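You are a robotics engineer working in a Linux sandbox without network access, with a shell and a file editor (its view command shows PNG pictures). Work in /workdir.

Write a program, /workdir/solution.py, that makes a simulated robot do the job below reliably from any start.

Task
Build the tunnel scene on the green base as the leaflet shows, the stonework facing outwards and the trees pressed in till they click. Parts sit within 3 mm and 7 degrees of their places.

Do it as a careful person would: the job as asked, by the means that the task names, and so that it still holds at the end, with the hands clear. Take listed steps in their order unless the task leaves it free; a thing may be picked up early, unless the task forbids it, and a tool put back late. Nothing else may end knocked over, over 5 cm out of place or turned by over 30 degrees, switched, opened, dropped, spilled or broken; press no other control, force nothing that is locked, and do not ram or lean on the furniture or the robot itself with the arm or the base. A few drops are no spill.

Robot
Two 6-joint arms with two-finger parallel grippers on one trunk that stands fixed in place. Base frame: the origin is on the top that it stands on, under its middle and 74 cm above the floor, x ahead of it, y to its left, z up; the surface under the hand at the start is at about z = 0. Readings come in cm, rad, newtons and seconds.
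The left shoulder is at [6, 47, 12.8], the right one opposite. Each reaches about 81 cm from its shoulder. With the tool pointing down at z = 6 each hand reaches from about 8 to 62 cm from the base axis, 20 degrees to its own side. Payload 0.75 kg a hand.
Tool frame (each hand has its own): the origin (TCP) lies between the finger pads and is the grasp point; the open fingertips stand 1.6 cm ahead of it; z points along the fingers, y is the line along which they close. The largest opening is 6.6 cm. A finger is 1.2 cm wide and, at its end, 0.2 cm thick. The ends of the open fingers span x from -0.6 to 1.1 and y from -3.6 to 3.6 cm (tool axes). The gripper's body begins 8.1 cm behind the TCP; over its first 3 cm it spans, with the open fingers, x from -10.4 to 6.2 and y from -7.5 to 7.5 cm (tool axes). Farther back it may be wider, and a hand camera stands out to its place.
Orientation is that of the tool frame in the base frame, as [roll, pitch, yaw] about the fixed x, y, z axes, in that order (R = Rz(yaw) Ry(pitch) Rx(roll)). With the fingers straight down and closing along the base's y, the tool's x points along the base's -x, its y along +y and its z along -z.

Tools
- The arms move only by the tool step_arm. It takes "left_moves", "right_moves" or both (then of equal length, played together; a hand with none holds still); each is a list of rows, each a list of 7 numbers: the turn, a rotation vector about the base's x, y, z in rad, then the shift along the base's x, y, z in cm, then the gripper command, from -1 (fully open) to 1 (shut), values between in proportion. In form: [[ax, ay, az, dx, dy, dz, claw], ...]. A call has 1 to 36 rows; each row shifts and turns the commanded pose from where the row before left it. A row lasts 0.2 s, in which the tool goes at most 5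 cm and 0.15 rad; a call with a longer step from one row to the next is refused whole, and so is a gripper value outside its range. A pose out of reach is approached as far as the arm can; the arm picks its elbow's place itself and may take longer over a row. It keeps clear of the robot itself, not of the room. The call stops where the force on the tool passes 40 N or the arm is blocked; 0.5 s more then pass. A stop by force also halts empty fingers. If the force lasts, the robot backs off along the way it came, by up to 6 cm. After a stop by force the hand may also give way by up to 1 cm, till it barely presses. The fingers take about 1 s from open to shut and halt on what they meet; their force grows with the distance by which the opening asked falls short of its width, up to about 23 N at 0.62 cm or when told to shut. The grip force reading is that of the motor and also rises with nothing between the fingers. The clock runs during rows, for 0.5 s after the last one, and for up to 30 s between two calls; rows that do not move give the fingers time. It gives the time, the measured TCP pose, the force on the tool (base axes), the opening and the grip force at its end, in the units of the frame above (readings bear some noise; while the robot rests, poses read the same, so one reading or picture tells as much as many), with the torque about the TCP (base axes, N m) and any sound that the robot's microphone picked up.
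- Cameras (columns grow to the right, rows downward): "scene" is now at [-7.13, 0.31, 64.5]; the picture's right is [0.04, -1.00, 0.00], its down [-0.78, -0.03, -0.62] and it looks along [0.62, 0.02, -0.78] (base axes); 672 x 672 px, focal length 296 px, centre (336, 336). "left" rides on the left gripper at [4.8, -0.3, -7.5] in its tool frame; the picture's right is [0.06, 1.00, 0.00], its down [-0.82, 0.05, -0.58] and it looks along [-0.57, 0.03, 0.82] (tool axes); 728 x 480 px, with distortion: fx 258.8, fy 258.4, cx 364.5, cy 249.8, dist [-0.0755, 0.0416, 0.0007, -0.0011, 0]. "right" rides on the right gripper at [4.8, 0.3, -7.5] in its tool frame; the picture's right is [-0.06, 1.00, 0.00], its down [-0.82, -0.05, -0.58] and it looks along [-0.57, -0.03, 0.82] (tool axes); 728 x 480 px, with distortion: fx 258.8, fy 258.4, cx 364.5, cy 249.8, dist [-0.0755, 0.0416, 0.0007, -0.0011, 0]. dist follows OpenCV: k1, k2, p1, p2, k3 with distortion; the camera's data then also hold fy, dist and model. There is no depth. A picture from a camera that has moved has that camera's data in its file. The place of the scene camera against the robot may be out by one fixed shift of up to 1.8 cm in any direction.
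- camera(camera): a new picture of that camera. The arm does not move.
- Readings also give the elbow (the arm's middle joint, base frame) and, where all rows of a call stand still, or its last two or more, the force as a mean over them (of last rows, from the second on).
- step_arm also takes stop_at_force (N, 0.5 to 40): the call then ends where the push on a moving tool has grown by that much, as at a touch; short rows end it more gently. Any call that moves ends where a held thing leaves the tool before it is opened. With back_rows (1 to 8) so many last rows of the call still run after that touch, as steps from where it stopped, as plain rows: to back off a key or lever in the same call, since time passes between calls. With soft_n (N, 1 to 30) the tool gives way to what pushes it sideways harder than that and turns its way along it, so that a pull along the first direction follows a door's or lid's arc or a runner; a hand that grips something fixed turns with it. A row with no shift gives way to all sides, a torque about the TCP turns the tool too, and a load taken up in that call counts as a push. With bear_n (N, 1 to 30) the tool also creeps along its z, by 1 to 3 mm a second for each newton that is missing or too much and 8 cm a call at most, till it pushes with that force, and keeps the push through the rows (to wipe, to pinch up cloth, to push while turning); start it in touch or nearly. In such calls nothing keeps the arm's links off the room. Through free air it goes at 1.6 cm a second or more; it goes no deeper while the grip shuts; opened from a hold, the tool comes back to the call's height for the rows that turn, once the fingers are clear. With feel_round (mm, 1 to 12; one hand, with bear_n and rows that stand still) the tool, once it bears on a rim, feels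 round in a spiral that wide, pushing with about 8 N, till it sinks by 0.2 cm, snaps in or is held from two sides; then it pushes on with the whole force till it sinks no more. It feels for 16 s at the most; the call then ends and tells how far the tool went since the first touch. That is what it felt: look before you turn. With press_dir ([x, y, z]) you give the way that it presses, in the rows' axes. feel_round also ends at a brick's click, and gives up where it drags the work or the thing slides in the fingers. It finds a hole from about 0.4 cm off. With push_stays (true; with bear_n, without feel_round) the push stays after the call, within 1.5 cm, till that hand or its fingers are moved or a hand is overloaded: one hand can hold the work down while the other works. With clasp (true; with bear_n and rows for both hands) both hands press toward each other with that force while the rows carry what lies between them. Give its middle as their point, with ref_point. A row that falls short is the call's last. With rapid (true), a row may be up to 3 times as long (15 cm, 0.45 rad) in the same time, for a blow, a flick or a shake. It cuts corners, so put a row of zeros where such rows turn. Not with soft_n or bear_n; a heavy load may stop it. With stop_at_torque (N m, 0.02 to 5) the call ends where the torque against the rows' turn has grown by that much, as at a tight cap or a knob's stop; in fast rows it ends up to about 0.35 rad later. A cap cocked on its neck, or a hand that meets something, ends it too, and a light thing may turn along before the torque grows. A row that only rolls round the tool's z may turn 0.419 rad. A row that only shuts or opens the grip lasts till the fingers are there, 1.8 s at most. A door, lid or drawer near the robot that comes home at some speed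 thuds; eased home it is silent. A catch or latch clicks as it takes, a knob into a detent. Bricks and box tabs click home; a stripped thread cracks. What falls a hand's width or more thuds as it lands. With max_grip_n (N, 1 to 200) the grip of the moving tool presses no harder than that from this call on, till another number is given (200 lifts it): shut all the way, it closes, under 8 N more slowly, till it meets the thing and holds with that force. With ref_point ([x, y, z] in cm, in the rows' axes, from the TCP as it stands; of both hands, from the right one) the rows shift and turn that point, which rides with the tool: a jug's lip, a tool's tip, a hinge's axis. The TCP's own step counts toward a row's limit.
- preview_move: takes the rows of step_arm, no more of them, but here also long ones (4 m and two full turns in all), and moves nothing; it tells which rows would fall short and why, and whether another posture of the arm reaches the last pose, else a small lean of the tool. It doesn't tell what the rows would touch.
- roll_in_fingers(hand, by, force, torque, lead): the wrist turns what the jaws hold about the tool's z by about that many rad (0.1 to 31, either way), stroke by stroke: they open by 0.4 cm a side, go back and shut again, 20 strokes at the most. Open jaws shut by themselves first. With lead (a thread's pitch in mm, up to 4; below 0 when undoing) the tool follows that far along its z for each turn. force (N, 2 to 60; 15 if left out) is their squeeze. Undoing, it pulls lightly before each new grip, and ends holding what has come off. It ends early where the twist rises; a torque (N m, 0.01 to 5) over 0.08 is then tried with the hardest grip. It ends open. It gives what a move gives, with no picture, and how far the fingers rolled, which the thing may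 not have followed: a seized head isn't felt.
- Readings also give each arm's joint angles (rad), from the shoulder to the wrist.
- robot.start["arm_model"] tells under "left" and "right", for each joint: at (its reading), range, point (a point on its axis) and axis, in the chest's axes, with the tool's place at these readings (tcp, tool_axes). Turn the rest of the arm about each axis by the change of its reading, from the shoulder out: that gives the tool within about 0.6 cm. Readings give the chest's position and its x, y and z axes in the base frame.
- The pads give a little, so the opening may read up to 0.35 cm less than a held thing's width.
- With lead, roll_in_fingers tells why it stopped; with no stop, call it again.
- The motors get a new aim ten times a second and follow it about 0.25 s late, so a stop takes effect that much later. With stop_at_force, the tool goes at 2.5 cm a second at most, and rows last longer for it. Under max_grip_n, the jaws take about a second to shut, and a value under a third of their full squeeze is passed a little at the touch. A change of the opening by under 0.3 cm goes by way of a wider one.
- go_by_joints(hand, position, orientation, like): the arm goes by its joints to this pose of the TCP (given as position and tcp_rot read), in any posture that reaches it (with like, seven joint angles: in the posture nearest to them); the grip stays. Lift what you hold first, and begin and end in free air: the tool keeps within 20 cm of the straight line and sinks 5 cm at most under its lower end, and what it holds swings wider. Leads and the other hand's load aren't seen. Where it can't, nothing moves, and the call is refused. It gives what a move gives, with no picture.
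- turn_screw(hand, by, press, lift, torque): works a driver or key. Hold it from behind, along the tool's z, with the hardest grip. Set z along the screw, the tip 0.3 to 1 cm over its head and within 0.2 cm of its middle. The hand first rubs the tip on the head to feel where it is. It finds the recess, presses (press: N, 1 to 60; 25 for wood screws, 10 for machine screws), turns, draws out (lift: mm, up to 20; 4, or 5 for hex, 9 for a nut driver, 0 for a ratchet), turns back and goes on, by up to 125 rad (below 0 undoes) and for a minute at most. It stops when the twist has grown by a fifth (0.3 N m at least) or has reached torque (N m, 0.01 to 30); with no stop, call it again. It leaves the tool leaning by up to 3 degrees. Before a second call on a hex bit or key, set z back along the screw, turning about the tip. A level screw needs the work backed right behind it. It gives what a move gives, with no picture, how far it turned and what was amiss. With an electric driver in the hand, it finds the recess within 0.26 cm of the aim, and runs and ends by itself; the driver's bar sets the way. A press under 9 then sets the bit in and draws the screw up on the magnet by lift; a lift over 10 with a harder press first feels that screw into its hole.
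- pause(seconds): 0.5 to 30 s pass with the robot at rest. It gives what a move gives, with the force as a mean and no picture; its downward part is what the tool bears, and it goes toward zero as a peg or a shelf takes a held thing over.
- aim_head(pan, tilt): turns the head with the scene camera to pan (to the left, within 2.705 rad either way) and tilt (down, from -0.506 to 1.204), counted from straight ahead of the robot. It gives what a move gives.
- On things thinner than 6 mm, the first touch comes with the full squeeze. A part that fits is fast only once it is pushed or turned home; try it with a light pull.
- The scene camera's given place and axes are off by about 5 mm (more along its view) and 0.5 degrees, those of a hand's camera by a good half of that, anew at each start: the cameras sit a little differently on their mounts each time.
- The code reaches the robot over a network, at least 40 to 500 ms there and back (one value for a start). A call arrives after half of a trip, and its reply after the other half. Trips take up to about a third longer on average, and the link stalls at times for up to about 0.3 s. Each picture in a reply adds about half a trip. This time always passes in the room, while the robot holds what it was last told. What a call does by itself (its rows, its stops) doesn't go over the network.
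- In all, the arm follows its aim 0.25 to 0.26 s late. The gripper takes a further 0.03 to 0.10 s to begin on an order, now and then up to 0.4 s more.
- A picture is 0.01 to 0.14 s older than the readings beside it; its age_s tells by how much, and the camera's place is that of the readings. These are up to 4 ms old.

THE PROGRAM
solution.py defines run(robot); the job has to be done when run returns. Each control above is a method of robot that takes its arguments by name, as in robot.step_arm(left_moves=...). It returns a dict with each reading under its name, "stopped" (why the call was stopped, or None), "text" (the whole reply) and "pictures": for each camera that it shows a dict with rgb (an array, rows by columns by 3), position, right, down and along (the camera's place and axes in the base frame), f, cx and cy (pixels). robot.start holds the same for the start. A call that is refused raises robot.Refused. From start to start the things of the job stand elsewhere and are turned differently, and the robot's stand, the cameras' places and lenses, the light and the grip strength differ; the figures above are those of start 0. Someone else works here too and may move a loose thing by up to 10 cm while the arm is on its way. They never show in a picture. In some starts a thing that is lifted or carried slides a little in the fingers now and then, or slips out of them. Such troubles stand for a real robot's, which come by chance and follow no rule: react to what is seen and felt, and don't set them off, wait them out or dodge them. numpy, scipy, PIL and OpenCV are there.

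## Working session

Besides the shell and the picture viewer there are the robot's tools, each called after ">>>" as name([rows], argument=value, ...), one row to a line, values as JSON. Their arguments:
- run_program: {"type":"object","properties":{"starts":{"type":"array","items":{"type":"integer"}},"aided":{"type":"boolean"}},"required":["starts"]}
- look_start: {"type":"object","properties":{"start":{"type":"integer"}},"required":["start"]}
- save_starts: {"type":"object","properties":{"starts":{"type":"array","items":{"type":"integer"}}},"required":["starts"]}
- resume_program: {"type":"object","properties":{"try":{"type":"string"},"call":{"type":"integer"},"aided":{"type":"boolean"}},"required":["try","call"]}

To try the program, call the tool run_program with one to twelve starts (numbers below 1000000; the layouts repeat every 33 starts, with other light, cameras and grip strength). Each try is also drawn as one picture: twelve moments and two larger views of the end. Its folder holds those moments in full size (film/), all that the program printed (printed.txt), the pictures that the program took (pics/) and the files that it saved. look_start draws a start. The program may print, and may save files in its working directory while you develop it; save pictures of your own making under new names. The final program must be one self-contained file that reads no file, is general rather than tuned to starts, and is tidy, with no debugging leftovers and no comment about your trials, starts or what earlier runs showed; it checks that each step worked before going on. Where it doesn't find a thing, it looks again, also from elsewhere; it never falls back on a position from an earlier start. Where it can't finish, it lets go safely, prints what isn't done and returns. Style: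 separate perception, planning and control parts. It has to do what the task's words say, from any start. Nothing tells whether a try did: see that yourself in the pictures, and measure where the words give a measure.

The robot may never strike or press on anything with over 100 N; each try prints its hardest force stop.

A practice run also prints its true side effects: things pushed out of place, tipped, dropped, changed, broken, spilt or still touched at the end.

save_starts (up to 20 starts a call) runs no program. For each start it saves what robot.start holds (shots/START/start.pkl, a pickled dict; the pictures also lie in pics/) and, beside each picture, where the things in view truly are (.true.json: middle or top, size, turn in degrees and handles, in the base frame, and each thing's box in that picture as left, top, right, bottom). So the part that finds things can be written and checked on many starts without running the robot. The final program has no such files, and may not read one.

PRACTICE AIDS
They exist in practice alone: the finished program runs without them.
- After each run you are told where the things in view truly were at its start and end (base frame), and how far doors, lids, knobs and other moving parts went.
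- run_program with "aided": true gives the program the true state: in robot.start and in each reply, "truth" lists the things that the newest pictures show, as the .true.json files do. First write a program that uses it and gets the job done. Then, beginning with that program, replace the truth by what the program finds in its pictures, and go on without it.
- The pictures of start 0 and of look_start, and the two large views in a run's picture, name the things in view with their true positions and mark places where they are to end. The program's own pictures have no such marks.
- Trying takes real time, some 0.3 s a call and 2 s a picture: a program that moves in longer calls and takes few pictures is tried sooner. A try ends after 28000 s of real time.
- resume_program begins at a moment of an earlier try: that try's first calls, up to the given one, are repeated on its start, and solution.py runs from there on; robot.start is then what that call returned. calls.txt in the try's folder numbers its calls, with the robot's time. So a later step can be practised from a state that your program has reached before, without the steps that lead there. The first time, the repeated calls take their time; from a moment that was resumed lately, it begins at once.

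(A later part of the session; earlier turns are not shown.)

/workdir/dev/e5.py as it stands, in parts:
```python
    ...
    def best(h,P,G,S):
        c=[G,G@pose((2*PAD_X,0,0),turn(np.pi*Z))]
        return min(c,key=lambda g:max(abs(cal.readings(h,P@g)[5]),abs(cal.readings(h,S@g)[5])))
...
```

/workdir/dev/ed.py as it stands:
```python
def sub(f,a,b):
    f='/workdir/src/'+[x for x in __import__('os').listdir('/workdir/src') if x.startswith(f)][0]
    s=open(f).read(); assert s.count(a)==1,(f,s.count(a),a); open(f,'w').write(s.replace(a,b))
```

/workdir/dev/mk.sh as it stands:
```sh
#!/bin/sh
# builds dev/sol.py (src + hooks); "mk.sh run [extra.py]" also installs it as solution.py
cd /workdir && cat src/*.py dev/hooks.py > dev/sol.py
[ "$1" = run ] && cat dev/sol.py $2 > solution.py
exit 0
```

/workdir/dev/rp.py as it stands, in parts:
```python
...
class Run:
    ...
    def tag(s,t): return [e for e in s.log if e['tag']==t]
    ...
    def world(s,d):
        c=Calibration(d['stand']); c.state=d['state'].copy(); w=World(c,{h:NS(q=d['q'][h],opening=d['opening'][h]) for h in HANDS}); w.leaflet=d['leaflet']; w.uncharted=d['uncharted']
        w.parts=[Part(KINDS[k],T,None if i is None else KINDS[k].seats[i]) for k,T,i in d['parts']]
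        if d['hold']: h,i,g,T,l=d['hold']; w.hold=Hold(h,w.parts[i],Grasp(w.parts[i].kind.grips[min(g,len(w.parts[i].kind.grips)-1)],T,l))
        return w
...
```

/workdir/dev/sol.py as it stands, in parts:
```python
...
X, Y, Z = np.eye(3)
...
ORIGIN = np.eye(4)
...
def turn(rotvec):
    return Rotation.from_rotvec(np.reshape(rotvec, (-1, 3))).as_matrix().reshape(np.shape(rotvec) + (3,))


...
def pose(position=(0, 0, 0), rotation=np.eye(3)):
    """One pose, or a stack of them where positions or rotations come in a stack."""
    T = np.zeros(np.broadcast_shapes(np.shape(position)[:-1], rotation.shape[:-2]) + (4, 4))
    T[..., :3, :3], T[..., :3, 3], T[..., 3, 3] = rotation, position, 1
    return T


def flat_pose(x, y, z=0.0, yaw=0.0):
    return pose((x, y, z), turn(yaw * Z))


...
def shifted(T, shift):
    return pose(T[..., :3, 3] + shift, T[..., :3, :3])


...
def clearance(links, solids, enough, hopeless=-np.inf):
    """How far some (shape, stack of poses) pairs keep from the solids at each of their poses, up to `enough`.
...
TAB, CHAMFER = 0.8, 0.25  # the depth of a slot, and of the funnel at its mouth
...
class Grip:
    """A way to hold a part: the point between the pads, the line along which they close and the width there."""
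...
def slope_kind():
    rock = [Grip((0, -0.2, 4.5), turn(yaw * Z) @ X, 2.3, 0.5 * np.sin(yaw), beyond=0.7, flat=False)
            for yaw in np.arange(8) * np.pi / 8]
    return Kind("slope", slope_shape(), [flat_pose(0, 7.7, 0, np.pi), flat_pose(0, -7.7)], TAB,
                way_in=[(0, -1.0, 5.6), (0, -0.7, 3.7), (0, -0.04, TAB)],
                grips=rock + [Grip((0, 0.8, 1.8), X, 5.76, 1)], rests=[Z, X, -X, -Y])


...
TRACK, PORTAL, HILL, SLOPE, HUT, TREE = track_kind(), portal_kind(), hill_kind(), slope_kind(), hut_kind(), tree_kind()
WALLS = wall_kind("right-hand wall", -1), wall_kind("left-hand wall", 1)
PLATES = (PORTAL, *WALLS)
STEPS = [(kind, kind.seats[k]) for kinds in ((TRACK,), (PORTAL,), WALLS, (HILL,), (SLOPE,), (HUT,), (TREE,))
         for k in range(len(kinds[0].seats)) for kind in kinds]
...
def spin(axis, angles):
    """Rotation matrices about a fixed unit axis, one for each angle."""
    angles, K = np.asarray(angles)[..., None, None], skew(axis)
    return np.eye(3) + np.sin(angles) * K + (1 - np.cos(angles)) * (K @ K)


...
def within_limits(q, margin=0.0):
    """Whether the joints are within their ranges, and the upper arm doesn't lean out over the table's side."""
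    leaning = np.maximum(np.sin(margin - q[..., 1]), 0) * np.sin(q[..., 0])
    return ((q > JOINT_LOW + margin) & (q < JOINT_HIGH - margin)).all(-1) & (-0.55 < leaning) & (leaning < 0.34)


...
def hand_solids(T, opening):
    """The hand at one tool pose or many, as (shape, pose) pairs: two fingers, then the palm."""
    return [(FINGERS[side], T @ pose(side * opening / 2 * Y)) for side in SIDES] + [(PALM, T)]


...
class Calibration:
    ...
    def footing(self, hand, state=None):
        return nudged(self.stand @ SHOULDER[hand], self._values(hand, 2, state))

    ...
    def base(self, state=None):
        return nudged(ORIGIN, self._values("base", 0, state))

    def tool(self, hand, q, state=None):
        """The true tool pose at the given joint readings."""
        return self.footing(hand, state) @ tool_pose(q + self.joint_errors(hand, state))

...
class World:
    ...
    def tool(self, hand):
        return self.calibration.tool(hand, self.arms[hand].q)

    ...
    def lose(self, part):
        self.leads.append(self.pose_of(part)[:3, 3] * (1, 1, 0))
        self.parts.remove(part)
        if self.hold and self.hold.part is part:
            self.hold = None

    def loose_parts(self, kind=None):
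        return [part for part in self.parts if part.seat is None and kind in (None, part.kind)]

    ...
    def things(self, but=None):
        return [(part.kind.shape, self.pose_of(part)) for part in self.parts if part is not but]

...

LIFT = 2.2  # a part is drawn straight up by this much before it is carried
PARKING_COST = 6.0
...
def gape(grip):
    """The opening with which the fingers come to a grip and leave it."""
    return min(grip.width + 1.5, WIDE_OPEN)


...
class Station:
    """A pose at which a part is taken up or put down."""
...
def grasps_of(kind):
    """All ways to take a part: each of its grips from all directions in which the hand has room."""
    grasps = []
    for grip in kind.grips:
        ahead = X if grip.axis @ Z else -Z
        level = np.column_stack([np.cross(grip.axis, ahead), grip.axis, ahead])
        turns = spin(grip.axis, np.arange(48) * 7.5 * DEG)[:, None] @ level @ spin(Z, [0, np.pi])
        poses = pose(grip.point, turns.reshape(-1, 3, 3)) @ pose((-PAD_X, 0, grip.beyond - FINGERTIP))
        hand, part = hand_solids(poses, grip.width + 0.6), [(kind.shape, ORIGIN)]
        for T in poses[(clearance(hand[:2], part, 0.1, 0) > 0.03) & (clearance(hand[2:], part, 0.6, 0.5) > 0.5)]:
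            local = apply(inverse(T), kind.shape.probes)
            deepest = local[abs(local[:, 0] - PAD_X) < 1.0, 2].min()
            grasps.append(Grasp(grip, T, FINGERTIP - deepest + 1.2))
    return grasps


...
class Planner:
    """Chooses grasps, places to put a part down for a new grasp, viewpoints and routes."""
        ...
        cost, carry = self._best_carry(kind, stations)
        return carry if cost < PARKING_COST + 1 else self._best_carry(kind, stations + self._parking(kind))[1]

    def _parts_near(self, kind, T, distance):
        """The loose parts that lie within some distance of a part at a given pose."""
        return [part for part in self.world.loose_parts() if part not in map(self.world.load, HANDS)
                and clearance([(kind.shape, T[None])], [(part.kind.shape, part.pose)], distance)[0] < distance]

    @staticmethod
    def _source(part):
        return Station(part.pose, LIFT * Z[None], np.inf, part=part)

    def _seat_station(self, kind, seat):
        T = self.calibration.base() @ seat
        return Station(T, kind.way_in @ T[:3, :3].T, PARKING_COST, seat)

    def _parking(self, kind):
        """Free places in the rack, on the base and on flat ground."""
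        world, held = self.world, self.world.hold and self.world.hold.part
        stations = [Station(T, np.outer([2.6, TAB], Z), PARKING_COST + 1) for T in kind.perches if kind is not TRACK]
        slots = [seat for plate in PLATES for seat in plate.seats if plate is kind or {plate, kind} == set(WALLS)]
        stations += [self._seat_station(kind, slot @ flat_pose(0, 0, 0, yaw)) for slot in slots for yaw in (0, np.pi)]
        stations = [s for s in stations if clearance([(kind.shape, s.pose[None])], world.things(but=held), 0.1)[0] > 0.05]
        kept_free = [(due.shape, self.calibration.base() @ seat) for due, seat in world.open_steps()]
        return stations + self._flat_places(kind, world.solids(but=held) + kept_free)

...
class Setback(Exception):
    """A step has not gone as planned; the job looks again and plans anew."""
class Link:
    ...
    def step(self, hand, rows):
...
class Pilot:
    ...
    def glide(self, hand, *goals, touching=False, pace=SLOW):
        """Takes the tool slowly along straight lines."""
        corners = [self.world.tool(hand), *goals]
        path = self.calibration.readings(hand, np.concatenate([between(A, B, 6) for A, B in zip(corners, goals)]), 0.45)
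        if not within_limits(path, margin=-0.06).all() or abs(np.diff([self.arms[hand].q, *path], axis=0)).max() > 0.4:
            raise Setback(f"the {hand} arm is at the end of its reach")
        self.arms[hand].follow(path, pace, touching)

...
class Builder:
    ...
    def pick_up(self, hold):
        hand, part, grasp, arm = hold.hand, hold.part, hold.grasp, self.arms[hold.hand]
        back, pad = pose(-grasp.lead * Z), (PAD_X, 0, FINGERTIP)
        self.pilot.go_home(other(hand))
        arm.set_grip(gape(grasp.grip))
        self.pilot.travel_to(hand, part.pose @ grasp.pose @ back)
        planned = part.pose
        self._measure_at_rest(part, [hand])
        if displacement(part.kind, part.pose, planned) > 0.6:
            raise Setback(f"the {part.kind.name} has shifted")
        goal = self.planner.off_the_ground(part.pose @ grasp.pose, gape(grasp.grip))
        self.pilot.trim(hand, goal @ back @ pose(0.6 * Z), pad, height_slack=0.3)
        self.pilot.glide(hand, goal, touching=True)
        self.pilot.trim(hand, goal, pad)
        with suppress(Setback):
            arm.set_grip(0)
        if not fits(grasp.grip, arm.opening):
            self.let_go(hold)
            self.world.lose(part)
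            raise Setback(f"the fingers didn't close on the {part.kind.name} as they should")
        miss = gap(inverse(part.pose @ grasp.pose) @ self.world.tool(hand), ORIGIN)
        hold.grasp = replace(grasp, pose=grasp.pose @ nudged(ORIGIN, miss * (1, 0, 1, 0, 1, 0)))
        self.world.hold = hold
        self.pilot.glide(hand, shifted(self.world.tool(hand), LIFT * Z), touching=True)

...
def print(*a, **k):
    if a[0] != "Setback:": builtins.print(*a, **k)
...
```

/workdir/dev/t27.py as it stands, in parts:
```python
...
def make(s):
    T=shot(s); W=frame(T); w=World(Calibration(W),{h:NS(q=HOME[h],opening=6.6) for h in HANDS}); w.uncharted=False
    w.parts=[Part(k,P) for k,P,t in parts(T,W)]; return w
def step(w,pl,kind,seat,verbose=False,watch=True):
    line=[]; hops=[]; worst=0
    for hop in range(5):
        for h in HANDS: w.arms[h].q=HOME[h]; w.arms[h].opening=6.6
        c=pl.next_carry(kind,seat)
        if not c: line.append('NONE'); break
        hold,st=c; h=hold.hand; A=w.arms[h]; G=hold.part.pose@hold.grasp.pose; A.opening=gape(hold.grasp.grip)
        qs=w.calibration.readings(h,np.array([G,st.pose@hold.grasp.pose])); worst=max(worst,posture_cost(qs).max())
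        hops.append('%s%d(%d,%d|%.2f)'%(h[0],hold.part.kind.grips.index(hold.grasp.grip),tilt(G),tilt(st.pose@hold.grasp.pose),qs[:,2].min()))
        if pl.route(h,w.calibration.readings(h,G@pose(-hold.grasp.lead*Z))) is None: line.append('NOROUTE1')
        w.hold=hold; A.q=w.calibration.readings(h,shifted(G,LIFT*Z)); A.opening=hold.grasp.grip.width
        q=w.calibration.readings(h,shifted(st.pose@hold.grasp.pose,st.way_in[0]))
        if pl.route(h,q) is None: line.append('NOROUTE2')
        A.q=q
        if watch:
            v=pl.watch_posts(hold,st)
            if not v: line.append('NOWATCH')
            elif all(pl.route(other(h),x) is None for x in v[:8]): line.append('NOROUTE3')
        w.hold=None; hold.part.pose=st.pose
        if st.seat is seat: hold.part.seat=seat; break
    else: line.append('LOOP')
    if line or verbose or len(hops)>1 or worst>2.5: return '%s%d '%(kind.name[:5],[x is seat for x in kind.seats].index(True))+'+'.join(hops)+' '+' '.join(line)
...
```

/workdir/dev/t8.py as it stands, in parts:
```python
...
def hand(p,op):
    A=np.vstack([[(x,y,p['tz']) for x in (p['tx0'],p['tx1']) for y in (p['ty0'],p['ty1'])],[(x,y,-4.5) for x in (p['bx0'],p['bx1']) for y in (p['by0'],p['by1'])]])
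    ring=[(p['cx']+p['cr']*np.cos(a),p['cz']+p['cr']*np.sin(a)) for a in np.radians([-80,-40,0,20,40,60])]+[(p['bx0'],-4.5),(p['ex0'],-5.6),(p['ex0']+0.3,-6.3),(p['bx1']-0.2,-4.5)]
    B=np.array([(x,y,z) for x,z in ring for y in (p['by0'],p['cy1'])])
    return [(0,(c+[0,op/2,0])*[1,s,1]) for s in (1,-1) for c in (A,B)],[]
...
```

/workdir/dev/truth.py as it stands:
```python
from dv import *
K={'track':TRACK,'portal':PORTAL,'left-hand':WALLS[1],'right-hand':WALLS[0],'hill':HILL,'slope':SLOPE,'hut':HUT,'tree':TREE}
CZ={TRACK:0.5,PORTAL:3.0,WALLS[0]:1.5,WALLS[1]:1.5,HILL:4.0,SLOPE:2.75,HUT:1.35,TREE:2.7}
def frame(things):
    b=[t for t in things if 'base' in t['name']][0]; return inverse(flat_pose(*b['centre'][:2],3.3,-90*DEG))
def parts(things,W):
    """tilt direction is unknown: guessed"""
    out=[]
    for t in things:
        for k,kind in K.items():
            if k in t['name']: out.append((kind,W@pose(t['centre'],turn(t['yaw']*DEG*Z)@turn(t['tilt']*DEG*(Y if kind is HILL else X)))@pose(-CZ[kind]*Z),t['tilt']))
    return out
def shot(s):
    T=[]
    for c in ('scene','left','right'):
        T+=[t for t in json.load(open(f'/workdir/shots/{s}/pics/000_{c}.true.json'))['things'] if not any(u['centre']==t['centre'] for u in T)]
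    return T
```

```bash
cd /workdir/dev; tail -12 ../runs/015_start18/trace.txt | cut -c1-170; tail -5 ../runs/015_start0/trace.txt | cut -c1-170
```

```text
  424       grip right 2.52 2.52
  426       grip right 3.8 3.83
  428       pic 58 right [23.6  -1.44 16.36] [('base', 0.85, 233), ('board', 0.67, 52)]
  428    measure slope [58] agr 0.78 sup 0.95 spill 0.00 pat 1.00 ext 157 [ 0.02 -0.02 -0.01 -0.15  0.17  0.13]
  430       grip right 3.8 3.83
  432       pic 59 right [26.75  0.54 17.  ] [('base', 0.7, 292), ('board', 0.67, 48)]
  432    measure slope [59] agr 0.78 sup 0.95 spill 0.00 pat 1.00 ext 139 [-0.03  0.01 -0.    0.16 -0.1   0.19]
  439       trim 4 [-0.04  0.05 -0.03  0.07 -0.36 -0.22]
  445       trim 2 [ 0.06 -0.02  0.04 -0.11 -0.36 -0.27]
  446       grip right 0 2.05
  446    !! None stopped in row 7 (right hand): the held thing left the tool; the commanded pose is now the measured one
  448 SETBACK stopped in row 7 (right hand): the held thing left the tool; the commanded pose is now the measured one 
  176    measure slope [30] agr 0.13 sup -0.98 spill 0.00 pat 1.00 ext 138 [-0.12  0.01  0.08  3.32 -2.28  5.56]
  176 LOSE slope
  176 SETBACK the slope is not where it should be 
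  177       grip right 3.8 3.81
  179       pic 31 right [43.76  1.01 14.36] [('base', 0.55, 175), ('board', 0.79, 105)]
```

```bash
cd /workdir/dev
cat > /tmp/e.py <<'E'
from ed import sub
sub('b','''    rock = [Grip((0, -0.2, 4.5), turn(yaw * Z) @ X, 2.3, 0.5 * np.sin(yaw), beyond=0.7, flat=False)
            for yaw in np.arange(8) * np.pi / 8]''','''    rock = [Grip((0, -0.2, z), turn(yaw * Z) @ X, 2.3, cost + 0.5 * np.sin(yaw), beyond=0.5, flat=False)
            for z, cost in ((4.3, 0), (5.0, 1)) for yaw in np.arange(8) * np.pi / 8]''')
sub('f','''        hand, part = hand_solids(poses, grip.width + 0.6), [(kind.shape, ORIGIN)]
        for T in poses[(clearance(hand[:2], part, 0.1, 0) > 0.03) & (clearance(hand[2:], part, 0.6, 0.5) > 0.5)]:''','''        hand, part = hand_solids(poses, grip.width + 0.6)[:2] + hand_solids(poses, gape(grip)), [(kind.shape, ORIGIN)]
        for T in poses[(clearance(hand[:4], part, 0.1, 0) > 0.03) & (clearance(hand[4:], part, 0.6, 0.5) > 0.5)]:''')
E
./py /tmp/e.py; ./mk.sh; (./py t27.py "[0,14,17]" & ./py t27.py "[19,27,11]"; wait)
```

```text
0 [39. -0.] 15 5s right0 l0(0,0|1.24)+r3(14,14|0.94) NOROUTE2
19 [39. -0.] 15 6s right0 l0(0,0|1.24)+r3(14,14|0.94) NOROUTE2; hut0 r0(33,52|1.91)+r1(7,7|1.21) ; tree0 l0(0,0|2.01)+r0(37,37|0.91) 
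14 [39. -0.] 15 5s right0 l0(0,0|1.24)+r3(14,14|0.94) NOROUTE2
27 [39. -0.] 15 4s right0 l0(0,0|1.24)+r3(14,14|0.94) NOROUTE2
17 [39. -0.] 15 4s right0 l0(0,0|1.24)+r3(14,14|0.94) NOROUTE2
11 [39.  4.] 15 4s 
```

```bash
cd /workdir/dev; cat > /tmp/s.py <<'E'
from t27 import *
import sol
w=make(0); pl=Planner(w)
old=Planner.route
def route(s,h,q):
    r=old(s,h,q)
    if r is None:
        print('noroute',h,w.arms[h].q,q,w.tool(h)[:3,3],w.calibration.tool(h,q)[:3,3])
        o=Planner.room
        def room(s,h,p,e,*a): x=o(s,h,p,e,*a); print(within_limits(p,-.04).all(),x.round(1)); return x
        Planner.room=room; old(s,h,q); Planner.room=o
    return r
Planner.route=route
for k,seat in STEPS[:5]: print(step(w,pl,k,seat,True))
E
./py /tmp/s.py
```

```text
track0 l0(0,0|1.17) 
track1 r0(0,0|1.22) 
porta0 l0(30,30|0.82) 
porta1 l0(7,7|0.97) 
noroute right [ 1.21   0.685  1.021 -0.251  1.348  1.255] [ 0.891  0.787  0.822 -0.207  1.37   0.916] [-3.4   -9.128  5.616] [3.4   6.932 6.016]
True [ 0.1  0.1  0.1  0.1  0.  -0.2  0.4  0.9  0.5 -0.2  0.4  0.4  0.4  0.4]
True [0.1 0.1 0.1 0.1 0.  0.4 1.1 1.8 1.3 0.6 0.7 0.6 0.5 0.4]
True [0.1 0.1 0.1 0.1 0.1 0.4 0.6 0.5 0.7 1.6 2.2 2.  0.7 1.  1.  0.9 0.7 0.6 0.6 0.5 0.4]
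True [0.1 0.1 0.1 0.2 0.5 0.8 2.2 2.2 2.2 2.2 2.2 2.2 2.2 2.2 2.2 2.2 2.2 2.  1.  1.  0.6 0.6 0.7 0.5 0.4]
True [0.1 0.1 0.1 0.1 0.4 0.6 1.1 2.2 2.2 2.2 2.2 2.2 2.2 2.2 2.2 2.2 2.2 2.2 2.2 2.2 2.2 2.2 2.2 0.8 1.  0.6 0.7 0.6 0.4]
True [0.1 0.1 0.1 0.1 0.1 0.4 0.6 1.5 2.2 2.2 2.2 2.2 2.2 2.2 2.2 2.2 2.2 2.2 2.2 2.2 2.2 2.2 2.2 2.2 2.2 2.2 2.2 2.2 2.2 2.2 2.2 2.2 2.2 2.2 2.2 2.2 2.2 2.2 2.2 2.2 2.2 2.2 2.2 2.2 2.2 2.2 2.2
 2.2 2.2 2.2 2.2 2.2 2.2 2.2 2.2 2.2 1.  1.  0.9 0.7 0.6 0.6 0.5 0.4]
True [0.1 0.1 0.1 0.1 0.4 0.6 1.1 2.2 2.2 2.2 2.2 2.2 2.2 2.2 2.2 2.2 2.2 2.2 2.2 2.2 2.2 2.2 2.2 2.2 2.2 2.2 2.2 2.2 2.2 2.2 2.2 2.2 2.2 2.2 2.2 2.2 2.2 2.2 2.2 2.2 2.2 2.2 2.2 2.2 2.2 2.2 2.2
 2.2 2.2 2.2 2.2 2.2 2.2 2.2 2.2 2.2 2.2 2.2 2.2 2.2 2.2 2.2 2.2 2.2 2.2 2.2 2.2 2.2 2.2 2.2 2.2 2.2 0.8 1.  0.6 0.7 0.6 0.4]
right0 l0(0,0|1.24)+r3(14,14|0.94) NOROUTE2
```

```bash
cd /workdir/dev; cat > /tmp/e.py <<'E'
from ed import sub
sub('f','''    @staticmethod
    def _source(part):
        return Station(part.pose, LIFT * Z[None], np.inf, part=part)

    def _seat_station(self, kind, seat):
        T = self.calibration.base() @ seat
        return Station(T, kind.way_in @ T[:3, :3].T, PARKING_COST, seat)
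''','''    def way_up(self, part):
        """The offsets through which a part is lifted: straight out of any slot, then away from close neighbours."""
        ends = LIFT * Z + np.vstack([0 * X, 0.9 * spin(Z, np.arange(8) * np.pi / 4) @ X])
        room = clearance([(part.kind.shape, shifted(part.pose, ends))], self.world.things(but=part), 0.8)
        return np.array([TAB * Z, ends[room.argmax()]])

    def _source(self, part):
        return Station(part.pose, self.way_up(part)[::-1], np.inf, part=part)

    def _seat_station(self, kind, seat, yaw=0.0):
        T = self.calibration.base() @ seat
        return Station(T @ flat_pose(0, 0, 0, yaw), kind.way_in @ T[:3, :3].T, PARKING_COST, seat)
''')
sub('f','''        slots = [seat for plate in PLATES for seat in plate.seats if plate is kind or {plate, kind} == set(WALLS)]
        stations += [self._seat_station(kind, slot @ flat_pose(0, 0, 0, yaw)) for slot in slots for yaw in (0, np.pi)]
''','''        alike = [plate for plate in PLATES if plate is kind or {plate, kind} == set(WALLS)]
        stations += [self._seat_station(plate, slot, yaw) for plate in alike for slot in plate.seats for yaw in (0, np.pi)]
''')
sub('f','''LIFT = 2.2  # a part is drawn straight up by this much before it is carried''','''LIFT = 2.2  # a part is drawn up by this much before it is carried''')
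sub('h','''        self.world.hold = hold
        self.pilot.glide(hand, shifted(self.world.tool(hand), LIFT * Z), touching=True)''','''        self.world.hold = hold
        self.pilot.glide(hand, *shifted(self.world.tool(hand), self.planner.way_up(part)), touching=True)''')
E
./py /tmp/e.py; sed -i 's/shifted(G,LIFT\*Z)/shifted(G,pl.way_up(hold.part)[-1])/' t27.py; ./mk.sh; (./py t27.py "range(0,33,2)" > /tmp/a & ./py t27.py "range(1,33,2)" > /tmp/b; wait; sort -n /tmp/a /tmp/b)
```

```text
0 [39. -0.] 15 5s right0 l0(0,0|1.24)+r3(14,14|0.94) 
1 [29. -0.] 15 8s tree2 l0(7,7|1.83)+l0(46,52|2.15) NOWATCH
2 [29.  4.] 15 4s 
3 [34. 10.] 15 4s 
4 [34. -0.] 15 4s 
5 [29.  4.] 15 5s 
6 [34.  4.] 15 5s 
7 [34.  4.] 15 7s track1 r0(0,0|1.72)+r0(0,0|1.15) ; slope0 r0(0,0|1.58)+l0(7,7|0.94) 
8 [34. -0.] 15 5s 
9 [34.  4.] 15 6s 
10 [34.  4.] 15 11s hut0 r0(40,45|2.03)+r0(15,14|1.50) ; tree2 l0(14,14|1.18)+l0(29,59|1.36) 
11 [39.  4.] 15 6s 
12 [34. 10.] 15 5s hill0 r0(7,7|1.21)+l0(0,0|1.36) 
13 [29.  4.] 15 8s track1 r0(0,0|1.93)+r0(0,0|1.31) ; slope0 r0(0,0|1.63)+l0(7,7|1.17) 
14 [39. -0.] 15 4s right0 l0(0,0|1.24)+r3(14,14|0.94) 
15 [34. -0.] 15 6s hill0 r8(37,52|1.41)+r0(37,52|2.21)+r0(14,14|1.08) 
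16 [39. 10.] 15 4s hill0 r0(7,7|1.19)+l0(0,0|1.18) 
17 [39. -0.] 15 4s right0 l0(0,0|1.24)+r3(14,14|0.94) 
18 [29. -0.] 15 4s 
19 [39. -0.] 15 6s right0 l0(0,0|1.24)+r3(14,14|0.94) ; hut0 r0(33,52|1.91)+r1(7,7|1.21) ; tree0 l0(0,0|2.01)+r0(37,37|0.91) 
20 [40. 10.] 15 4s hill0 r0(7,7|1.14)+l0(0,0|1.16) 
21 [29. -0.] 15 4s 
22 [29.  4.] 15 6s track1 r0(0,0|1.62)+r0(0,0|1.89)+r1(0,0|1.23) 
23 [34. -0.] 15 4s 
24 [39. 10.] 15 4s hill0 r0(7,7|1.19)+l0(0,0|1.18) ; slope0 r0(0,0|1.43)+l0(7,7|0.97) 
25 [34. -0.] 15 7s tree0 l0(0,0|1.40)+r0(37,52|1.68) ; tree2  NONE
26 [39.  4.] 15 6s slope0 r0(0,0|1.43)+l15(14,14|0.91) 
27 [39. -0.] 15 4s right0 l0(0,0|1.24)+r3(14,14|0.94) 
28 [34.  4.] 15 4s 
29 [29. -0.] 15 4s 
30 [29. -0.] 15 4s 
31 [39.  4.] 15 5s hill0 r0(0,0|1.37)+l0(14,14|1.12) ; slope0 r0(0,0|1.43)+l15(14,14|0.92) 
32 [34. -0.] 15 4s 
```

```bash
cd /workdir/dev; cat > /tmp/s.py <<'E'
from t27 import *
from rp import Run
for n in ('014_25','014_1'):
    R=Run(n); w=R.world([e for e in R.tag('placed') if len(e['world']['parts'])>=14][-1]['world']); w.uncharted=False; w.hold=None; pl=Planner(w)
    print(len(w.parts),w.calibration.footing('left')[:3,3],[(p.pose[:3,3],p.pose[:3,2]) for p in w.parts if p.kind is TREE])
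    print([step(w,pl,k,seat,k is TREE) for k,seat in STEPS])
E
./py /tmp/s.py; grep -h "found tree" ../runs/014_*/trace.txt
```

```text
15 [-47.351 -28.193   9.531] [(array([-54.722,  -8.845,  -1.941]), array([ 0.876, -0.481, -0.001])), (array([-18.204, -17.168,  -0.885]), array([-0.008, -0.961, -0.276])), (array([-36.958, -22.864,  -1.944]), array([-0.035,  0.999, -0.007]))]
[None, None, None, None, None, None, 'right1  NONE', 'left-1  NONE', None, None, None, None, 'tree0 l0(16,0|1.38)+r0(37,52|1.68) ', 'tree1 l0(38,52|1.65) ', 'tree2 l0(30,59|2.01) ']
14 [-47.389 -23.606   9.558] [(array([ -6.063, -21.888,  -2.463]), array([-0.004, -0.001,  1.   ])), (array([-29.354,  15.128,  -2.423]), array([0.003, 0.006, 1.   ]))]
[None, None, None, None, None, None, None, None, None, None, None, None, 'tree0 r0(7,7|1.04) ', 'tree1 l0(0,0|1.39) ', 'tree2  NONE']
   73    found tree [ -6.06 -21.89  -2.46] [  0.17  -0.17 -67.2 ] agr 0.84 sup 0.80 spill 0.00 pat 1.00 ext 103
  112    found tree [-29.35  15.13  -2.42] [-0.24  0.34 61.91] agr 0.88 sup 0.76 spill 0.00 pat 1.00 ext 85
  150    found tree [-31.08 -29.17  -2.  ] [-108.88   14.38  100.63] agr 0.89 sup 0.86 spill 0.00 pat 1.00 ext 130
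  155    found tree [-54.72  -8.84  -1.94] [-14.29  94.4  -57.93] agr 0.86 sup 0.85 spill 0.00 pat 1.00 ext 117
  165    found tree [-18.2  -17.17  -0.89] [  46.85 -117.02   87.82] agr 0.81 sup 0.83 spill 0.00 pat 1.00 ext 128
  173    found tree [-36.96 -22.86  -1.94] [-77.68 -53.88 -50.74] agr 0.83 sup 0.86 spill 0.00 pat 1.00 ext 124
```

```bash
cd /workdir/dev; grep -h "found" ../runs/014_start25/trace.txt | cut -c1-150; grep -h "found" ../runs/014_start1/trace.txt | cut -c1-150
```

```text
   71    found hill [38.48  2.07 -2.46] [   0.23   -0.81 -165.51] agr 0.61 sup 0.87 spill 0.05 pat 1.00 ext 390
   71    found slope [ 37.25 -10.16  -2.55] [ -0.07  -0.95 -58.74] agr 0.74 sup 0.94 spill 0.04 pat 1.00 ext 273
   71    found slope [27.37  4.64 -1.42] [ -0.66   0.09 102.62] agr 0.76 sup 0.84 spill 0.00 pat 1.00 ext 245
   83    found track [ 24.04 -15.88  -1.55] [-0.04 -0.15 -0.05] agr 0.65 sup 0.84 spill 0.18 pat 1.89 ext 603
   97    found track [  0.05 -15.86  -1.56] [-0.23 -0.11 -0.07] agr 0.72 sup 0.79 spill 0.12 pat 2.12 ext 618
   97    found right-hand wall [ -1.13 -10.5   -2.79] [ -38.7    25.67 -171.24] agr 0.57 sup 0.81 spill 0.05 pat 0.19 ext 49
  107    found portal [-24.51   3.99  -1.03] [0.59 0.09 0.02] agr 0.77 sup 0.82 spill 0.13 pat 2.17 ext 339
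  107    found portal [-24.5    9.02  -1.03] [0.71 0.02 0.  ] agr 0.72 sup 0.78 spill 0.00 pat 1.75 ext 335
  123    found left-hand wall [16.77 15.69 -3.58] [85.23 25.63 22.85] agr 0.56 sup 0.99 spill 0.19 pat 0.98 ext 49
  146    found right-hand wall [-20.51  -1.13  -1.02] [-0.99 -0.13  0.16] agr 0.82 sup 0.91 spill 0.04 pat 0.94 ext 132
  146    found left-hand wall [-28.52  -1.18  -0.97] [-2.31  0.99 -0.71] agr 0.81 sup 0.91 spill 0.01 pat 0.58 ext 123
  155    found tree [-54.72  -8.84  -1.94] [-14.29  94.4  -57.93] agr 0.86 sup 0.85 spill 0.00 pat 1.00 ext 117
  165    found tree [-18.2  -17.17  -0.89] [  46.85 -117.02   87.82] agr 0.81 sup 0.83 spill 0.00 pat 1.00 ext 128
  173    found tree [-36.96 -22.86  -1.94] [-77.68 -53.88 -50.74] agr 0.83 sup 0.86 spill 0.00 pat 1.00 ext 124
  186    found hut [26.75 -8.57 -2.22] [  -0.49    0.21 -155.71] agr 0.72 sup 0.66 spill 0.00 pat 1.00 ext 151
   73    found tree [ -6.06 -21.89  -2.46] [  0.17  -0.17 -67.2 ] agr 0.84 sup 0.80 spill 0.00 pat 1.00 ext 103
   73    found track [  0.02 -15.9   -1.51] [-0.57 -0.05  0.04] agr 0.81 sup 0.91 spill 0.09 pat 2.29 ext 641
   90    found hill [26.63  4.55 -1.46] [  0.51  -0.17 -78.  ] agr 0.64 sup 0.85 spill 0.01 pat 1.00 ext 365
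  100    found slope [29.01 -7.6  -1.44] [-0.28 -0.09 -0.11] agr 0.81 sup 0.83 spill 0.01 pat 1.00 ext 267
  100    found slope [ 36.8  -12.75  -2.52] [-0.61 -0.35 84.93] agr 0.77 sup 0.90 spill 0.01 pat 1.00 ext 249
  100    found track [ 24.03 -15.86  -1.52] [   0.07   -0.25 -179.91] agr 0.77 sup 0.94 spill 0.10 pat 2.34 ext 506
  112    found tree [-29.35  15.13  -2.42] [-0.24  0.34 61.91] agr 0.88 sup 0.76 spill 0.00 pat 1.00 ext 85
  112    found portal [-24.52   3.96  -1.03] [0.46 0.08 0.03] agr 0.79 sup 0.71 spill 0.06 pat 0.51 ext 290
  112    found portal [-24.51   8.89  -1.03] [-0.47 -0.01  0.02] agr 0.74 sup 0.75 spill 0.01 pat 1.33 ext 259
  126    found hut [37.84  3.04 -3.29] [-1.15 -0.37 52.46] agr 0.70 sup 0.79 spill 0.00 pat 1.00 ext 137
  141    found right-hand wall [-20.52  -1.06  -1.02] [ 1.37 -0.2  -0.61] agr 0.88 sup 0.90 spill 0.02 pat 1.13 ext 135
  141    found right-hand wall [-20.51  -6.11  -1.02] [ 0.42 -0.09 -0.24] agr 0.84 sup 0.93 spill 0.02 pat 0.78 ext 132
  141    found left-hand wall [-28.53  -1.06  -1.  ] [1.33 0.28 0.76] agr 0.86 sup 0.87 spill 0.02 pat 0.96 ext 138
  141    found left-hand wall [-28.53  -6.11  -1.02] [ 0.44 -0.05  0.07] agr 0.85 sup 0.90 spill 0.00 pat 0.71 ext 97
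  150    found tree [-31.08 -29.17  -2.  ] [-108.88   14.38  100.63] agr 0.89 sup 0.86 spill 0.00 pat 1.00 ext 130
```

```bash
cd /workdir/dev; cat > /tmp/e.py <<'E'
from ed import sub
sub('e','''    return best if best.agreement > 0.5 and best.support > 0.5 and best.spill < 0.25 and best.pattern > 0.1 else None
''','''    plain = best.agreement > 0.48 + 10 / max(best.extent, 1) and best.support > 0.5 and best.spill < 0.25
    possible = clearance([(shape, best.pose[None])], views[0].solids, 0)[0] > -TAB - 0.2
    return best if plain and possible and best.pattern > 0.1 else None
''')
sub('h','''        if not carry:
            raise Setback(''','''        if not carry:
            for part in self.world.loose_parts(kind) * (not self.world.hold):
                self.world.lose(part)
            raise Setback(''')
E
./py /tmp/e.py; ./mk.sh run
```

```text
(no output)
```

>>> run_program(starts=[25,19,15], aided=true)

```text
start 25: the program ran to its end; ended at 2952 s after 1706 calls; force stops 0; side effects: none; picture: runs/016_start25/film.png
truly, at the start (base frame, cm): scenic base middle [34.1, -0.5, 2.2], turned -90.0 degrees; double track middle [18.2, -0.5, 2.3], turned -90.0 degrees; painted portal middle [43.0, 24.0, 5.3], turned -90.0 degrees; painted left-hand wall middle [33.0, 28.0, 3.8], turned -90.0 degrees; painted right-hand wall middle [33.0, 20.0, 3.8], turned -90.0 degrees; grassy slope middle [38.7, -27.8, 4.6], turned 12.0 degrees; double track middle [18.2, -24.5, 2.3], turned -90.0 degrees; painted portal middle [38.0, 24.0, 5.3], turned -90.0 degrees; painted left-hand wall middle [28.0, 28.0, 3.8], turned -90.0 degrees; painted right-hand wall middle [28.0, 20.0, 3.8], turned -90.0 degrees; grassy slope middle [24.0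, -37.6, 3.5], turned -149.0 degrees; hollow hill middle [36.2, -38.9, 4.8], turned 104.0 degrees; lineside hut middle [25.5, -27.2, 2.5], turned 114.0 degrees; model tree middle [13.9, 36.6, 1.3], turned -88.0 degrees; model tree middle [14.4, 17.7, 1.7], turned -137.0 degrees; model tree middle [24.0, 51.8, 1.3], turned 151.0 degrees
truly, at the end (base frame, cm): scenic base middle [34.3, -0.6, 2.2], turned -90.0 degrees; double track middle [34.3, 6.9, 3.5], turned -90.0 degrees; painted portal middle [34.3, 2.8, 6.3], turned 180.0 degrees; painted left-hand wall middle [26.7, -4.0, 4.8], turned 0.0 degrees; painted right-hand wall middle [41.9, -4.0, 4.8], turned 0.0 degrees; grassy slope middle [26.6, -0.6, 6.1], turned -90.0 degrees; double track middle [34.3, -8.0, 3.5], turned -90.0 degrees; painted portal middle [34.3, -4.0, 6.3], turned 0.0 degrees; painted left-hand wall middle [41.9, 2.8, 4.8], turned 180.0 degrees; painted right-hand wall middle [26.7, 2.9, 4.8], turned 180.0 degrees; grassy slope middle [42.0, -0.5, 6.1], turned 90.0 degrees; hollow hill middle [34.3, -0.6, 7.3], turned -90.0 degrees; lineside hut middle [28.1, -11.1, 4.4], turned -90.0 degrees; model tree middle [13.9, 36.6, 1.3], turned -88.0 degrees; model tree middle [42.1, -12.6, 6.0], turned -90.0 degrees; model tree middle [24.0, 51.8, 1.3], turned 151.0 degrees
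Not done: the tree at (-11.5, 7.5) cm from the middle of the base
Not done: the tree at (-10.5, -7.0) cm from the middle of the base
VERDICT ['tree 23.50 t0 y0', 'tree 26.93 t0 y0']
41 setbacks t 2951 cpu 171 mem 156 pics 394

start 19: the program ran to its end; ended at 1867 s after 988 calls; force stops 0; side effects: none; picture: runs/016_start19/film.png
truly, at the start (base frame, cm): scenic base middle [39.1, -0.5, 2.2], turned -90.0 degrees; double track middle [23.2, -0.5, 2.3], turned -90.0 degrees; painted portal middle [48.0, 24.0, 5.3], turned -90.0 degrees; painted left-hand wall middle [38.0, 28.0, 3.8], turned -90.0 degrees; painted right-hand wall middle [38.0, 20.0, 3.8], turned -90.0 degrees; grassy slope middle [26.4, -38.1, 3.5], turned -99.0 degrees; double track middle [23.2, -24.5, 2.3], turned -90.0 degrees; painted portal middle [43.0, 24.0, 5.3], turned -90.0 degrees; painted left-hand wall middle [33.0, 28.0, 3.8], turned -90.0 degrees; painted right-hand wall middle [33.0, 20.0, 3.8], turned -90.0 degrees; grassy slope middle [36.6, -30.6, 4.6], turned 134.0 degrees; hollow hill middle [44.0, -21.5, 5.9], turned -90.0 degrees; lineside hut middle [53.9, -30.5, 1.2], turned -56.0 degrees; model tree middle [33.4, 36.2, 3.5], turned -53.0 degrees; model tree middle [25.0, 29.5, 5.0], turned -140.0 degrees; model tree middle [22.4, 15.3, 2.4], turned -111.0 degrees
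truly, at the end (base frame, cm): scenic base middle [39.2, -0.5, 2.2], turned -90.0 degrees; double track middle [39.2, 7.0, 3.5], turned -90.0 degrees; painted portal middle [39.2, 2.9, 6.3], turned -180.0 degrees; painted right-hand wall middle [31.6, 3.0, 4.8], turned -180.0 degrees; grassy slope middle [31.5, -0.4, 6.1], turned -90.0 degrees; double track middle [39.2, -7.9, 3.5], turned -90.0 degrees; painted portal middle [39.2, -3.8, 6.3], turned 0.0 degrees; painted left-hand wall middle [31.6, -3.9, 4.8], turned 0.0 degrees; grassy slope middle [46.9, -0.4, 6.1], turned 90.0 degrees; hollow hill middle [39.2, -0.5, 7.3], turned -90.0 degrees; lineside hut middle [33.0, -10.9, 4.4], turned -90.0 degrees; model tree middle [46.7, 11.0, 6.0], turned -63.0 degrees; model tree middle [47.0, -12.5, 6.0], turned -160.0 degrees; model tree middle [32.2, 10.0, 6.0], turned 107.0 degrees; red lead middle [32.1, 62.4, 0.2]; yellow lead middle [36.9, 60.7, 0.2]
VERDICT OK
2 setbacks t 1866 cpu 136 mem 151 pics 273

start 15: the program ran to its end; ended at 2562 s after 1442 calls; force stops 0; side effects: none; picture: runs/016_start15/film.png
truly, at the start (base frame, cm): scenic base middle [34.1, -0.5, 2.2], turned -90.0 degrees; double track middle [18.2, -0.5, 2.3], turned -90.0 degrees; painted portal middle [43.0, 24.0, 5.3], turned -90.0 degrees; painted left-hand wall middle [33.0, 28.0, 3.8], turned -90.0 degrees; painted right-hand wall middle [33.0, 20.0, 3.8], turned -90.0 degrees; grassy slope middle [29.2, -21.4, 4.6], turned -90.0 degrees; double track middle [18.2, -24.5, 2.3], turned -90.0 degrees; painted portal middle [38.0, 24.0, 5.3], turned -90.0 degrees; painted left-hand wall middle [28.0, 28.0, 3.8], turned -90.0 degrees; painted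 right-hand wall middle [28.0, 20.0, 3.8], turned -90.0 degrees; grassy slope middle [8.0, -24.0, 3.5], turned -63.0 degrees; hollow hill middle [54.6, -29.9, 2.9], turned -166.0 degrees; lineside hut middle [35.6, -31.4, 2.5], turned -135.0 degrees; model tree middle [20.0, 11.9, 2.4], turned 131.0 degrees; model tree middle [12.9, 35.2, 3.5], turned 57.0 degrees; model tree middle [12.2, 20.9, 3.5], turned 157.0 degrees
truly, at the end (base frame, cm): scenic base middle [34.1, -0.5, 2.2], turned -90.0 degrees; double track middle [34.2, 7.0, 3.5], turned -90.0 degrees; painted portal middle [34.1, 2.9, 6.3], turned -180.0 degrees; painted left-hand wall middle [26.6, -3.9, 4.8], turned 0.0 degrees; painted right-hand wall middle [41.7, -3.9, 4.8], turned 0.0 degrees; grassy slope middle [29.2, -21.4, 4.6], turned -90.0 degrees; double track middle [34.2, -7.9, 3.5], turned -90.0 degrees; painted portal middle [34.1, -3.9, 6.3], turned 0.0 degrees; painted left-hand wall middle [41.7, 3.0, 4.8], turned -180.0 degrees; painted right-hand wall middle [26.5, 2.9, 4.8], turned -180.0 degrees; grassy slope middle [8.0, -24.0, 3.5], turned -63.0 degrees; hollow hill middle [8.3, -9.6, 2.9], turned -168.0 degrees; lineside hut middle [35.6, -31.4, 2.5], turned -135.0 degrees; model tree middle [20.2, 11.7, 2.4], turned 133.0 degrees; model tree middle [12.9, 35.2, 3.5], turned 57.0 degrees; model tree middle [12.2, 20.9, 3.5], turned 157.0 degrees
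Not done: the hill at (0.0, 0.0) cm from the middle of the base
Not done: the slope at (0.0, 7.7) cm from the middle of the base
Not done: the slope at (0.0, -7.7) cm from the middle of the base
Not done: the hut at (10.5, -6.2) cm from the middle of the base
Not done: the tree at (12.0, 7.8) cm from the middle of the base
Not done: the tree at (-11.5, 7.5) cm from the middle of the base
Not done: the tree at (-10.5, -7.0) cm from the middle of the base
VERDICT ['hill 27.71 t90 y78', 'slope 24.45 t0 y180', 'slope 21.14 t0 y0', 'hut 21.88 t0 y45', 'tree 32.70 t90 y0', 'tree 21.71 t90 y0', 'tree 7.97 t90 y0']
4 setbacks t 2561 cpu 203 mem 158 pics 383
```

```bash
cd /workdir/dev; cat > ev.sh <<'E'
#!/bin/sh
# ev.sh RUN_START [pattern]: the main events of a run
grep -E "${2:-plan|SETBACK|LOSE|VANISH|STRAIGHT|EXAMINE|ABANDON|!!}" /workdir/runs/$(echo $1 | sed s/_/_start/)/trace.txt | sed -E "s/array//g; s/ +/ /g; s/[()',]//g; s/([0-9]\.[0-9])[0-9]/\1/g" | cut -c1-${3:-125}
E
chmod +x ev.sh; ./ev.sh 016_15 | head -60
```

```text
 166 plan track [-7.4 0. ] left 0 from [ 0.0 -15.9 -1.5] to [-7.4 0.0 -0.3 ] tilt 0 call 69
 273 plan track [7.4 0. ] right 0 from [ 24.0 -15.8 -1.5] to [ 7.4 0.0 -0.2] tilt 0 call 133
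 345 SETBACK the track hasnt gone in 
 348 plan track [7.4 0. ] right 0 from [ 24.0 -15.8 -1.4] to [ 7.4 0.0 -0.2] tilt 0 call 173
 409 SETBACK the track hasnt gone in 
 412 plan track [7.4 0. ] right 0 from [ 24.0 -15.8 -1.4] to [ -8.5 -24.5 -3.3] tilt 0 call 207
 462 plan track [7.4 0. ] right 0 from [ -8.6 -24.4 -3.2] to [ 7.4 0.0 -0.2] tilt 0 call 235
 469 LOSE track
 469 SETBACK the track is not where it should be 
 486 plan track [7.4 0. ] right 0 from [-13.1 -28.3  -3.4] to [ 7.4 0.0 -0.2] tilt 7 call 245
 500 SETBACK the track has shifted 
 507 plan track [7.4 0. ] right 0 from [-13.3 -28.2 -3.3] to [ 7.4 0.0 -0.2] tilt 7 call 252
 586 plan portal [3.4 0. ] left 0 from [-24.5 3.9 -1.0] to [3.3 0.0 0.0] tilt 22 call 301
 650 plan portal [-3.4 0. ] left 0 from [-24.5 8.9 -1.0] to [-3.4  0.0 0.0] tilt 7 call 337
 728 plan right-hand wall [3.4 7.5] left 3 from [-20.5 -1.1 -1.0] to [3.4  7.6  0.0] tilt 22 call 382
 816 plan left-hand wall [-3.4 7.5] left 0 from [-28.5 -6.1 -1. ] to [-3.3 7.6 0.0] tilt 7 call 430
 888 plan right-hand wall [-3.4 -7.5] left 0 from [-20.5 -6.0 -1.0] to [-3.4  -7.5 0.0] tilt 0 call 468
 952 plan left-hand wall [ 3.4 -7.5] left 0 from [-28.5 -1.2 -0.9] to [ 3.4 -7.5 0.0] tilt 7 call 505
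 1027 plan hill [0. 0.] right 4 from [31.7 17.3  -0.4] to [ 9.  -21.9  -0.4] tilt 8 call 547
 1107 plan hill [0. 0.] left 5 from [ 8.9 -21.8 -0.3] to [-10.  -21.9  -0.4] tilt 0 call 591
 1172 plan hill [0. 0.] right 4 from [ -9.9 -21.8 -0.3] to [ 9.  -21.9  -0.4] tilt 0 call 628
 1243 plan hill [0. 0.] left 5 from [ 8.7 -21.8 -0.3] to [-10.  -21.9  -0.4] tilt 0 call 669
 1306 plan hill [0. 0.] right 4 from [ -9.8  -21.8 -0.3] to [ 9.  -21.9  -0.4] tilt 0 call 707
 1376 plan hill [0. 0.] left 5 from [ 8.9 -21.8 -0.3] to [-10.  -21.9  -0.4] tilt 0 call 746
 1437 plan hill [0. 0.] right 4 from [ -9.7 -21.8 -0.3] to [ 9.  -21.9  -0.4] tilt 0 call 783
 1504 plan hill [0. 0.] left 5 from [ 8.8 -21.7 -0.3] to [-10.  -21.9  -0.4] tilt 0 call 822
 1567 plan hill [0. 0.] right 4 from [ -9.7 -21.9 -0.3] to [ 9.  -21.9  -0.4] tilt 0 call 857
 1627 plan hill [0. 0.] left 5 from [ 9.  -21.8 -0.3] to [-10.  -21.9  -0.4] tilt 0 call 894
 1695 plan hill [0. 0.] right 4 from [ -9.8 -21.7 -0.3] to [ 9.  -21.9  -0.4] tilt 0 call 934
 1761 plan hill [0. 0.] left 5 from [ 8.8 -21.8 -0.3] to [-10.  -21.9  -0.4] tilt 0 call 972
 1830 plan hill [0. 0.] right 4 from [ -9.7 -21.7 -0.3] to [ 9.  -21.9  -0.4] tilt 0 call 1015
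 1894 plan hill [0. 0.] left 5 from [ 8.8 -21.9 -0.3] to [-10.  -21.9  -0.4] tilt 0 call 1054
 1960 plan hill [0. 0.] right 4 from [ -9.7 -21.8 -0.3] to [ 9.  -21.9  -0.4] tilt 0 call 1092
 2025 plan hill [0. 0.] left 5 from [ 8.6 -21.9 -0.3] to [-10.  -21.9  -0.4] tilt 0 call 1128
 2091 plan hill [0. 0.] right 4 from [ -9.8 -21.9 -0.3] to [ 9.  -21.9  -0.4] tilt 0 call 1168
 2161 plan hill [0. 0.] left 5 from [ 8.9 -21.7 -0.3] to [-10.  -21.9  -0.4] tilt 0 call 1207
 2234 plan hill [0. 0.] right 4 from [ -9.8 -21.8 -0.3] to [ 9.  -21.9  -0.4] tilt 0 call 1250
 2296 plan hill [0. 0.] left 5 from [ 8.9 -21.8 -0.3] to [-10.  -21.9  -0.4] tilt 0 call 1285
 2365 plan hill [0. 0.] right 4 from [ -9.7 -21.9  -0.3] to [ 9.  -21.9  -0.4] tilt 0 call 1325
 2434 plan hill [0. 0.] left 5 from [ 8.7 -21.8 -0.3] to [-10.  -21.9  -0.4] tilt 0 call 1365
 2495 plan hill [0. 0.] left 5 from [ -9.9 -21.8 -0.3] to [ 9.  -21.9  -0.4] tilt 0 call 1401
```

```bash
cd /workdir/dev; ./ev.sh 016_25 | head -48; echo; ./ev.sh 016_19 "SETBACK|LOSE|VANISH|STRAIGHT|EXAMINE|ABANDON|!!"
```

```text
 173 plan track [-7.4 0. ] left 0 from [ 0.0 -15.9 -1.6] to [-7.4 0.0 -0.3 ] tilt 0 call 73
 238 SETBACK the track hasnt gone in 
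 242 plan track [-7.4 0. ] left 0 from [ 0.0 -15.8 -1.5] to [-7.4 0.0 -0.2] tilt 0 call 111
 300 SETBACK the track hasnt gone in 
 303 plan track [-7.4 0. ] left 0 from [ 0.0 -15.8 -1.5] to [-7.4 0.0 -0.2] tilt 1 call 145
 373 SETBACK the track hasnt gone in 
 376 plan track [-7.4 0. ] left 0 from [ 0.0 -15.8 -1.5] to [ 8.  -25.  -3.3] tilt 1 call 184
 438 plan track [-7.4 0. ] left 0 from [ 8.3 -24.7 -3.2] to [-7.4 0.0 -0.2] tilt 0 call 216
 509 SETBACK the track hasnt gone in 
 511 plan track [-7.4 0. ] left 0 from [ 8.3 -24.7 -3.3] to [-7.4 0.0 -0.2] tilt 2 call 264
 584 SETBACK the track hasnt gone in 
 587 plan track [-7.4 0. ] left 0 from [ 8.3 -24.7 -3.3] to [-7.4 0.0 -0.2] tilt 3 call 308
 659 SETBACK the track hasnt gone in 
 662 plan track [-7.4 0. ] left 0 from [ 8.3 -24.7 -3.3] to [-7.4 0.1  -0.2] tilt 4 call 351
 731 SETBACK the track hasnt gone in 
 734 plan track [-7.4 0. ] left 0 from [ 8.3 -24.7 -3.3] to [-7.4  0.0 -0.2] tilt 3 call 390
 814 SETBACK the track hasnt gone in 
 817 ABANDON
 839 LOSE track
 853 plan track [-7.4 0. ] left 0 from [ 8.6 -24.9  -3.3 ] to [-7.3 0.1 -0.2] tilt 0 call 453
 856 SETBACK the right arm hasnt got to where it was sent t: 856.3 left_position: [27.2 40.9 25.8] left_tcp_rot: [3.18 -0.02 
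 866 plan track [-7.4 0. ] left 0 from [ 8.6 -24.9  -3.3 ] to [-7.3 0.1 -0.2] tilt 0 call 457
 874 LOSE track
 874 SETBACK the track is not where it should be 
 892 plan track [-7.4 0. ] left 1 from [ 14.3 -29.8 -3.3] to [-7.3 0.1 -0.2] tilt 8 call 469
 961 SETBACK the track hasnt gone in 
 964 plan track [-7.4 0. ] left 1 from [ 14.3 -29.8 -3.3] to [-7.3 0.1 -0.2] tilt 6 call 509
 1010 plan track [7.4 0. ] right 0 from [ 24.0 -15.9 -1.5] to [ 7.5 0.0 -0.2] tilt 0 call 538
 1070 SETBACK the track hasnt gone in 
 1074 plan track [7.4 0. ] right 0 from [ 24.0 -15.8 -1.5 ] to [ 7.5 0.0 -0.2] tilt 1 call 576
 1124 SETBACK the track hasnt gone in 
 1127 plan track [7.4 0. ] right 0 from [ 24.0 -15.8 -1.5 ] to [ 7.5 0.0 -0.2] tilt 3 call 608
 1180 SETBACK the track hasnt gone in 
 1183 plan track [7.4 0. ] right 0 from [ 24.0 -15.8 -1.5 ] to [ 7.5 0.0 -0.2] tilt 4 call 641
 1244 SETBACK the track hasnt gone in 
 1246 plan track [7.4 0. ] right 0 from [ 24.0 -15.8 -1.5 ] to [ 7.5 0.0 -0.2] tilt 4 call 676
 1312 SETBACK the track hasnt gone in 
 1315 ABANDON
 1343 LOSE track
 1355 plan track [7.4 0. ] right 1 from [19.4 -3.7 -2.5] to [ 7.5  0.1 -0.2] tilt 0 call 734
 1361 SETBACK the track has shifted 
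 1366 plan track [7.4 0. ] right 0 from [19.3 -3.7 -2.2] to [ 7.4 0.1 -0.2] tilt 0 call 740
 1433 plan portal [3.4 0. ] left 0 from [-24.5  3.9 -1.0] to [3.4 0.1 0.0] tilt 22 call 780
 1494 plan portal [-3.4 0. ] left 0 from [-24.5 8.9 -1.0] to [-3.3 0.1 0.0] tilt 7 call 816
 1548 EXAMINE portal
 1561 STRAIGHTEN portal [-3.3 0.1 0.0] [-0.1 0. 0.9] call 856
 1581 EXAMINE portal
 1588 STRAIGHTEN portal [-3.3 0.1 0.0] [-0.1 -0. 0.9] call 869

 334 SETBACK the track hasnt gone in 
 399 SETBACK the track hasnt gone in 
 547 EXAMINE portal
 563 STRAIGHTEN portal [3.3 0.0 0.0] [0.1 0. 0.9] call 279
 586 EXAMINE portal
 668 EXAMINE track
 1052 EXAMINE right-hand wall
 1148 EXAMINE right-hand wall
 1165 STRAIGHTEN right-hand wall [-3.4 -7.5 0.0] [-0.1 -0.0 1. ] call 607
 1188 EXAMINE right-hand wall
 1203 EXAMINE portal
 1398 EXAMINE right-hand wall
 1555 EXAMINE portal
 1679 !! snap None
 1748 !! snap None
 1833 !! snap None
```

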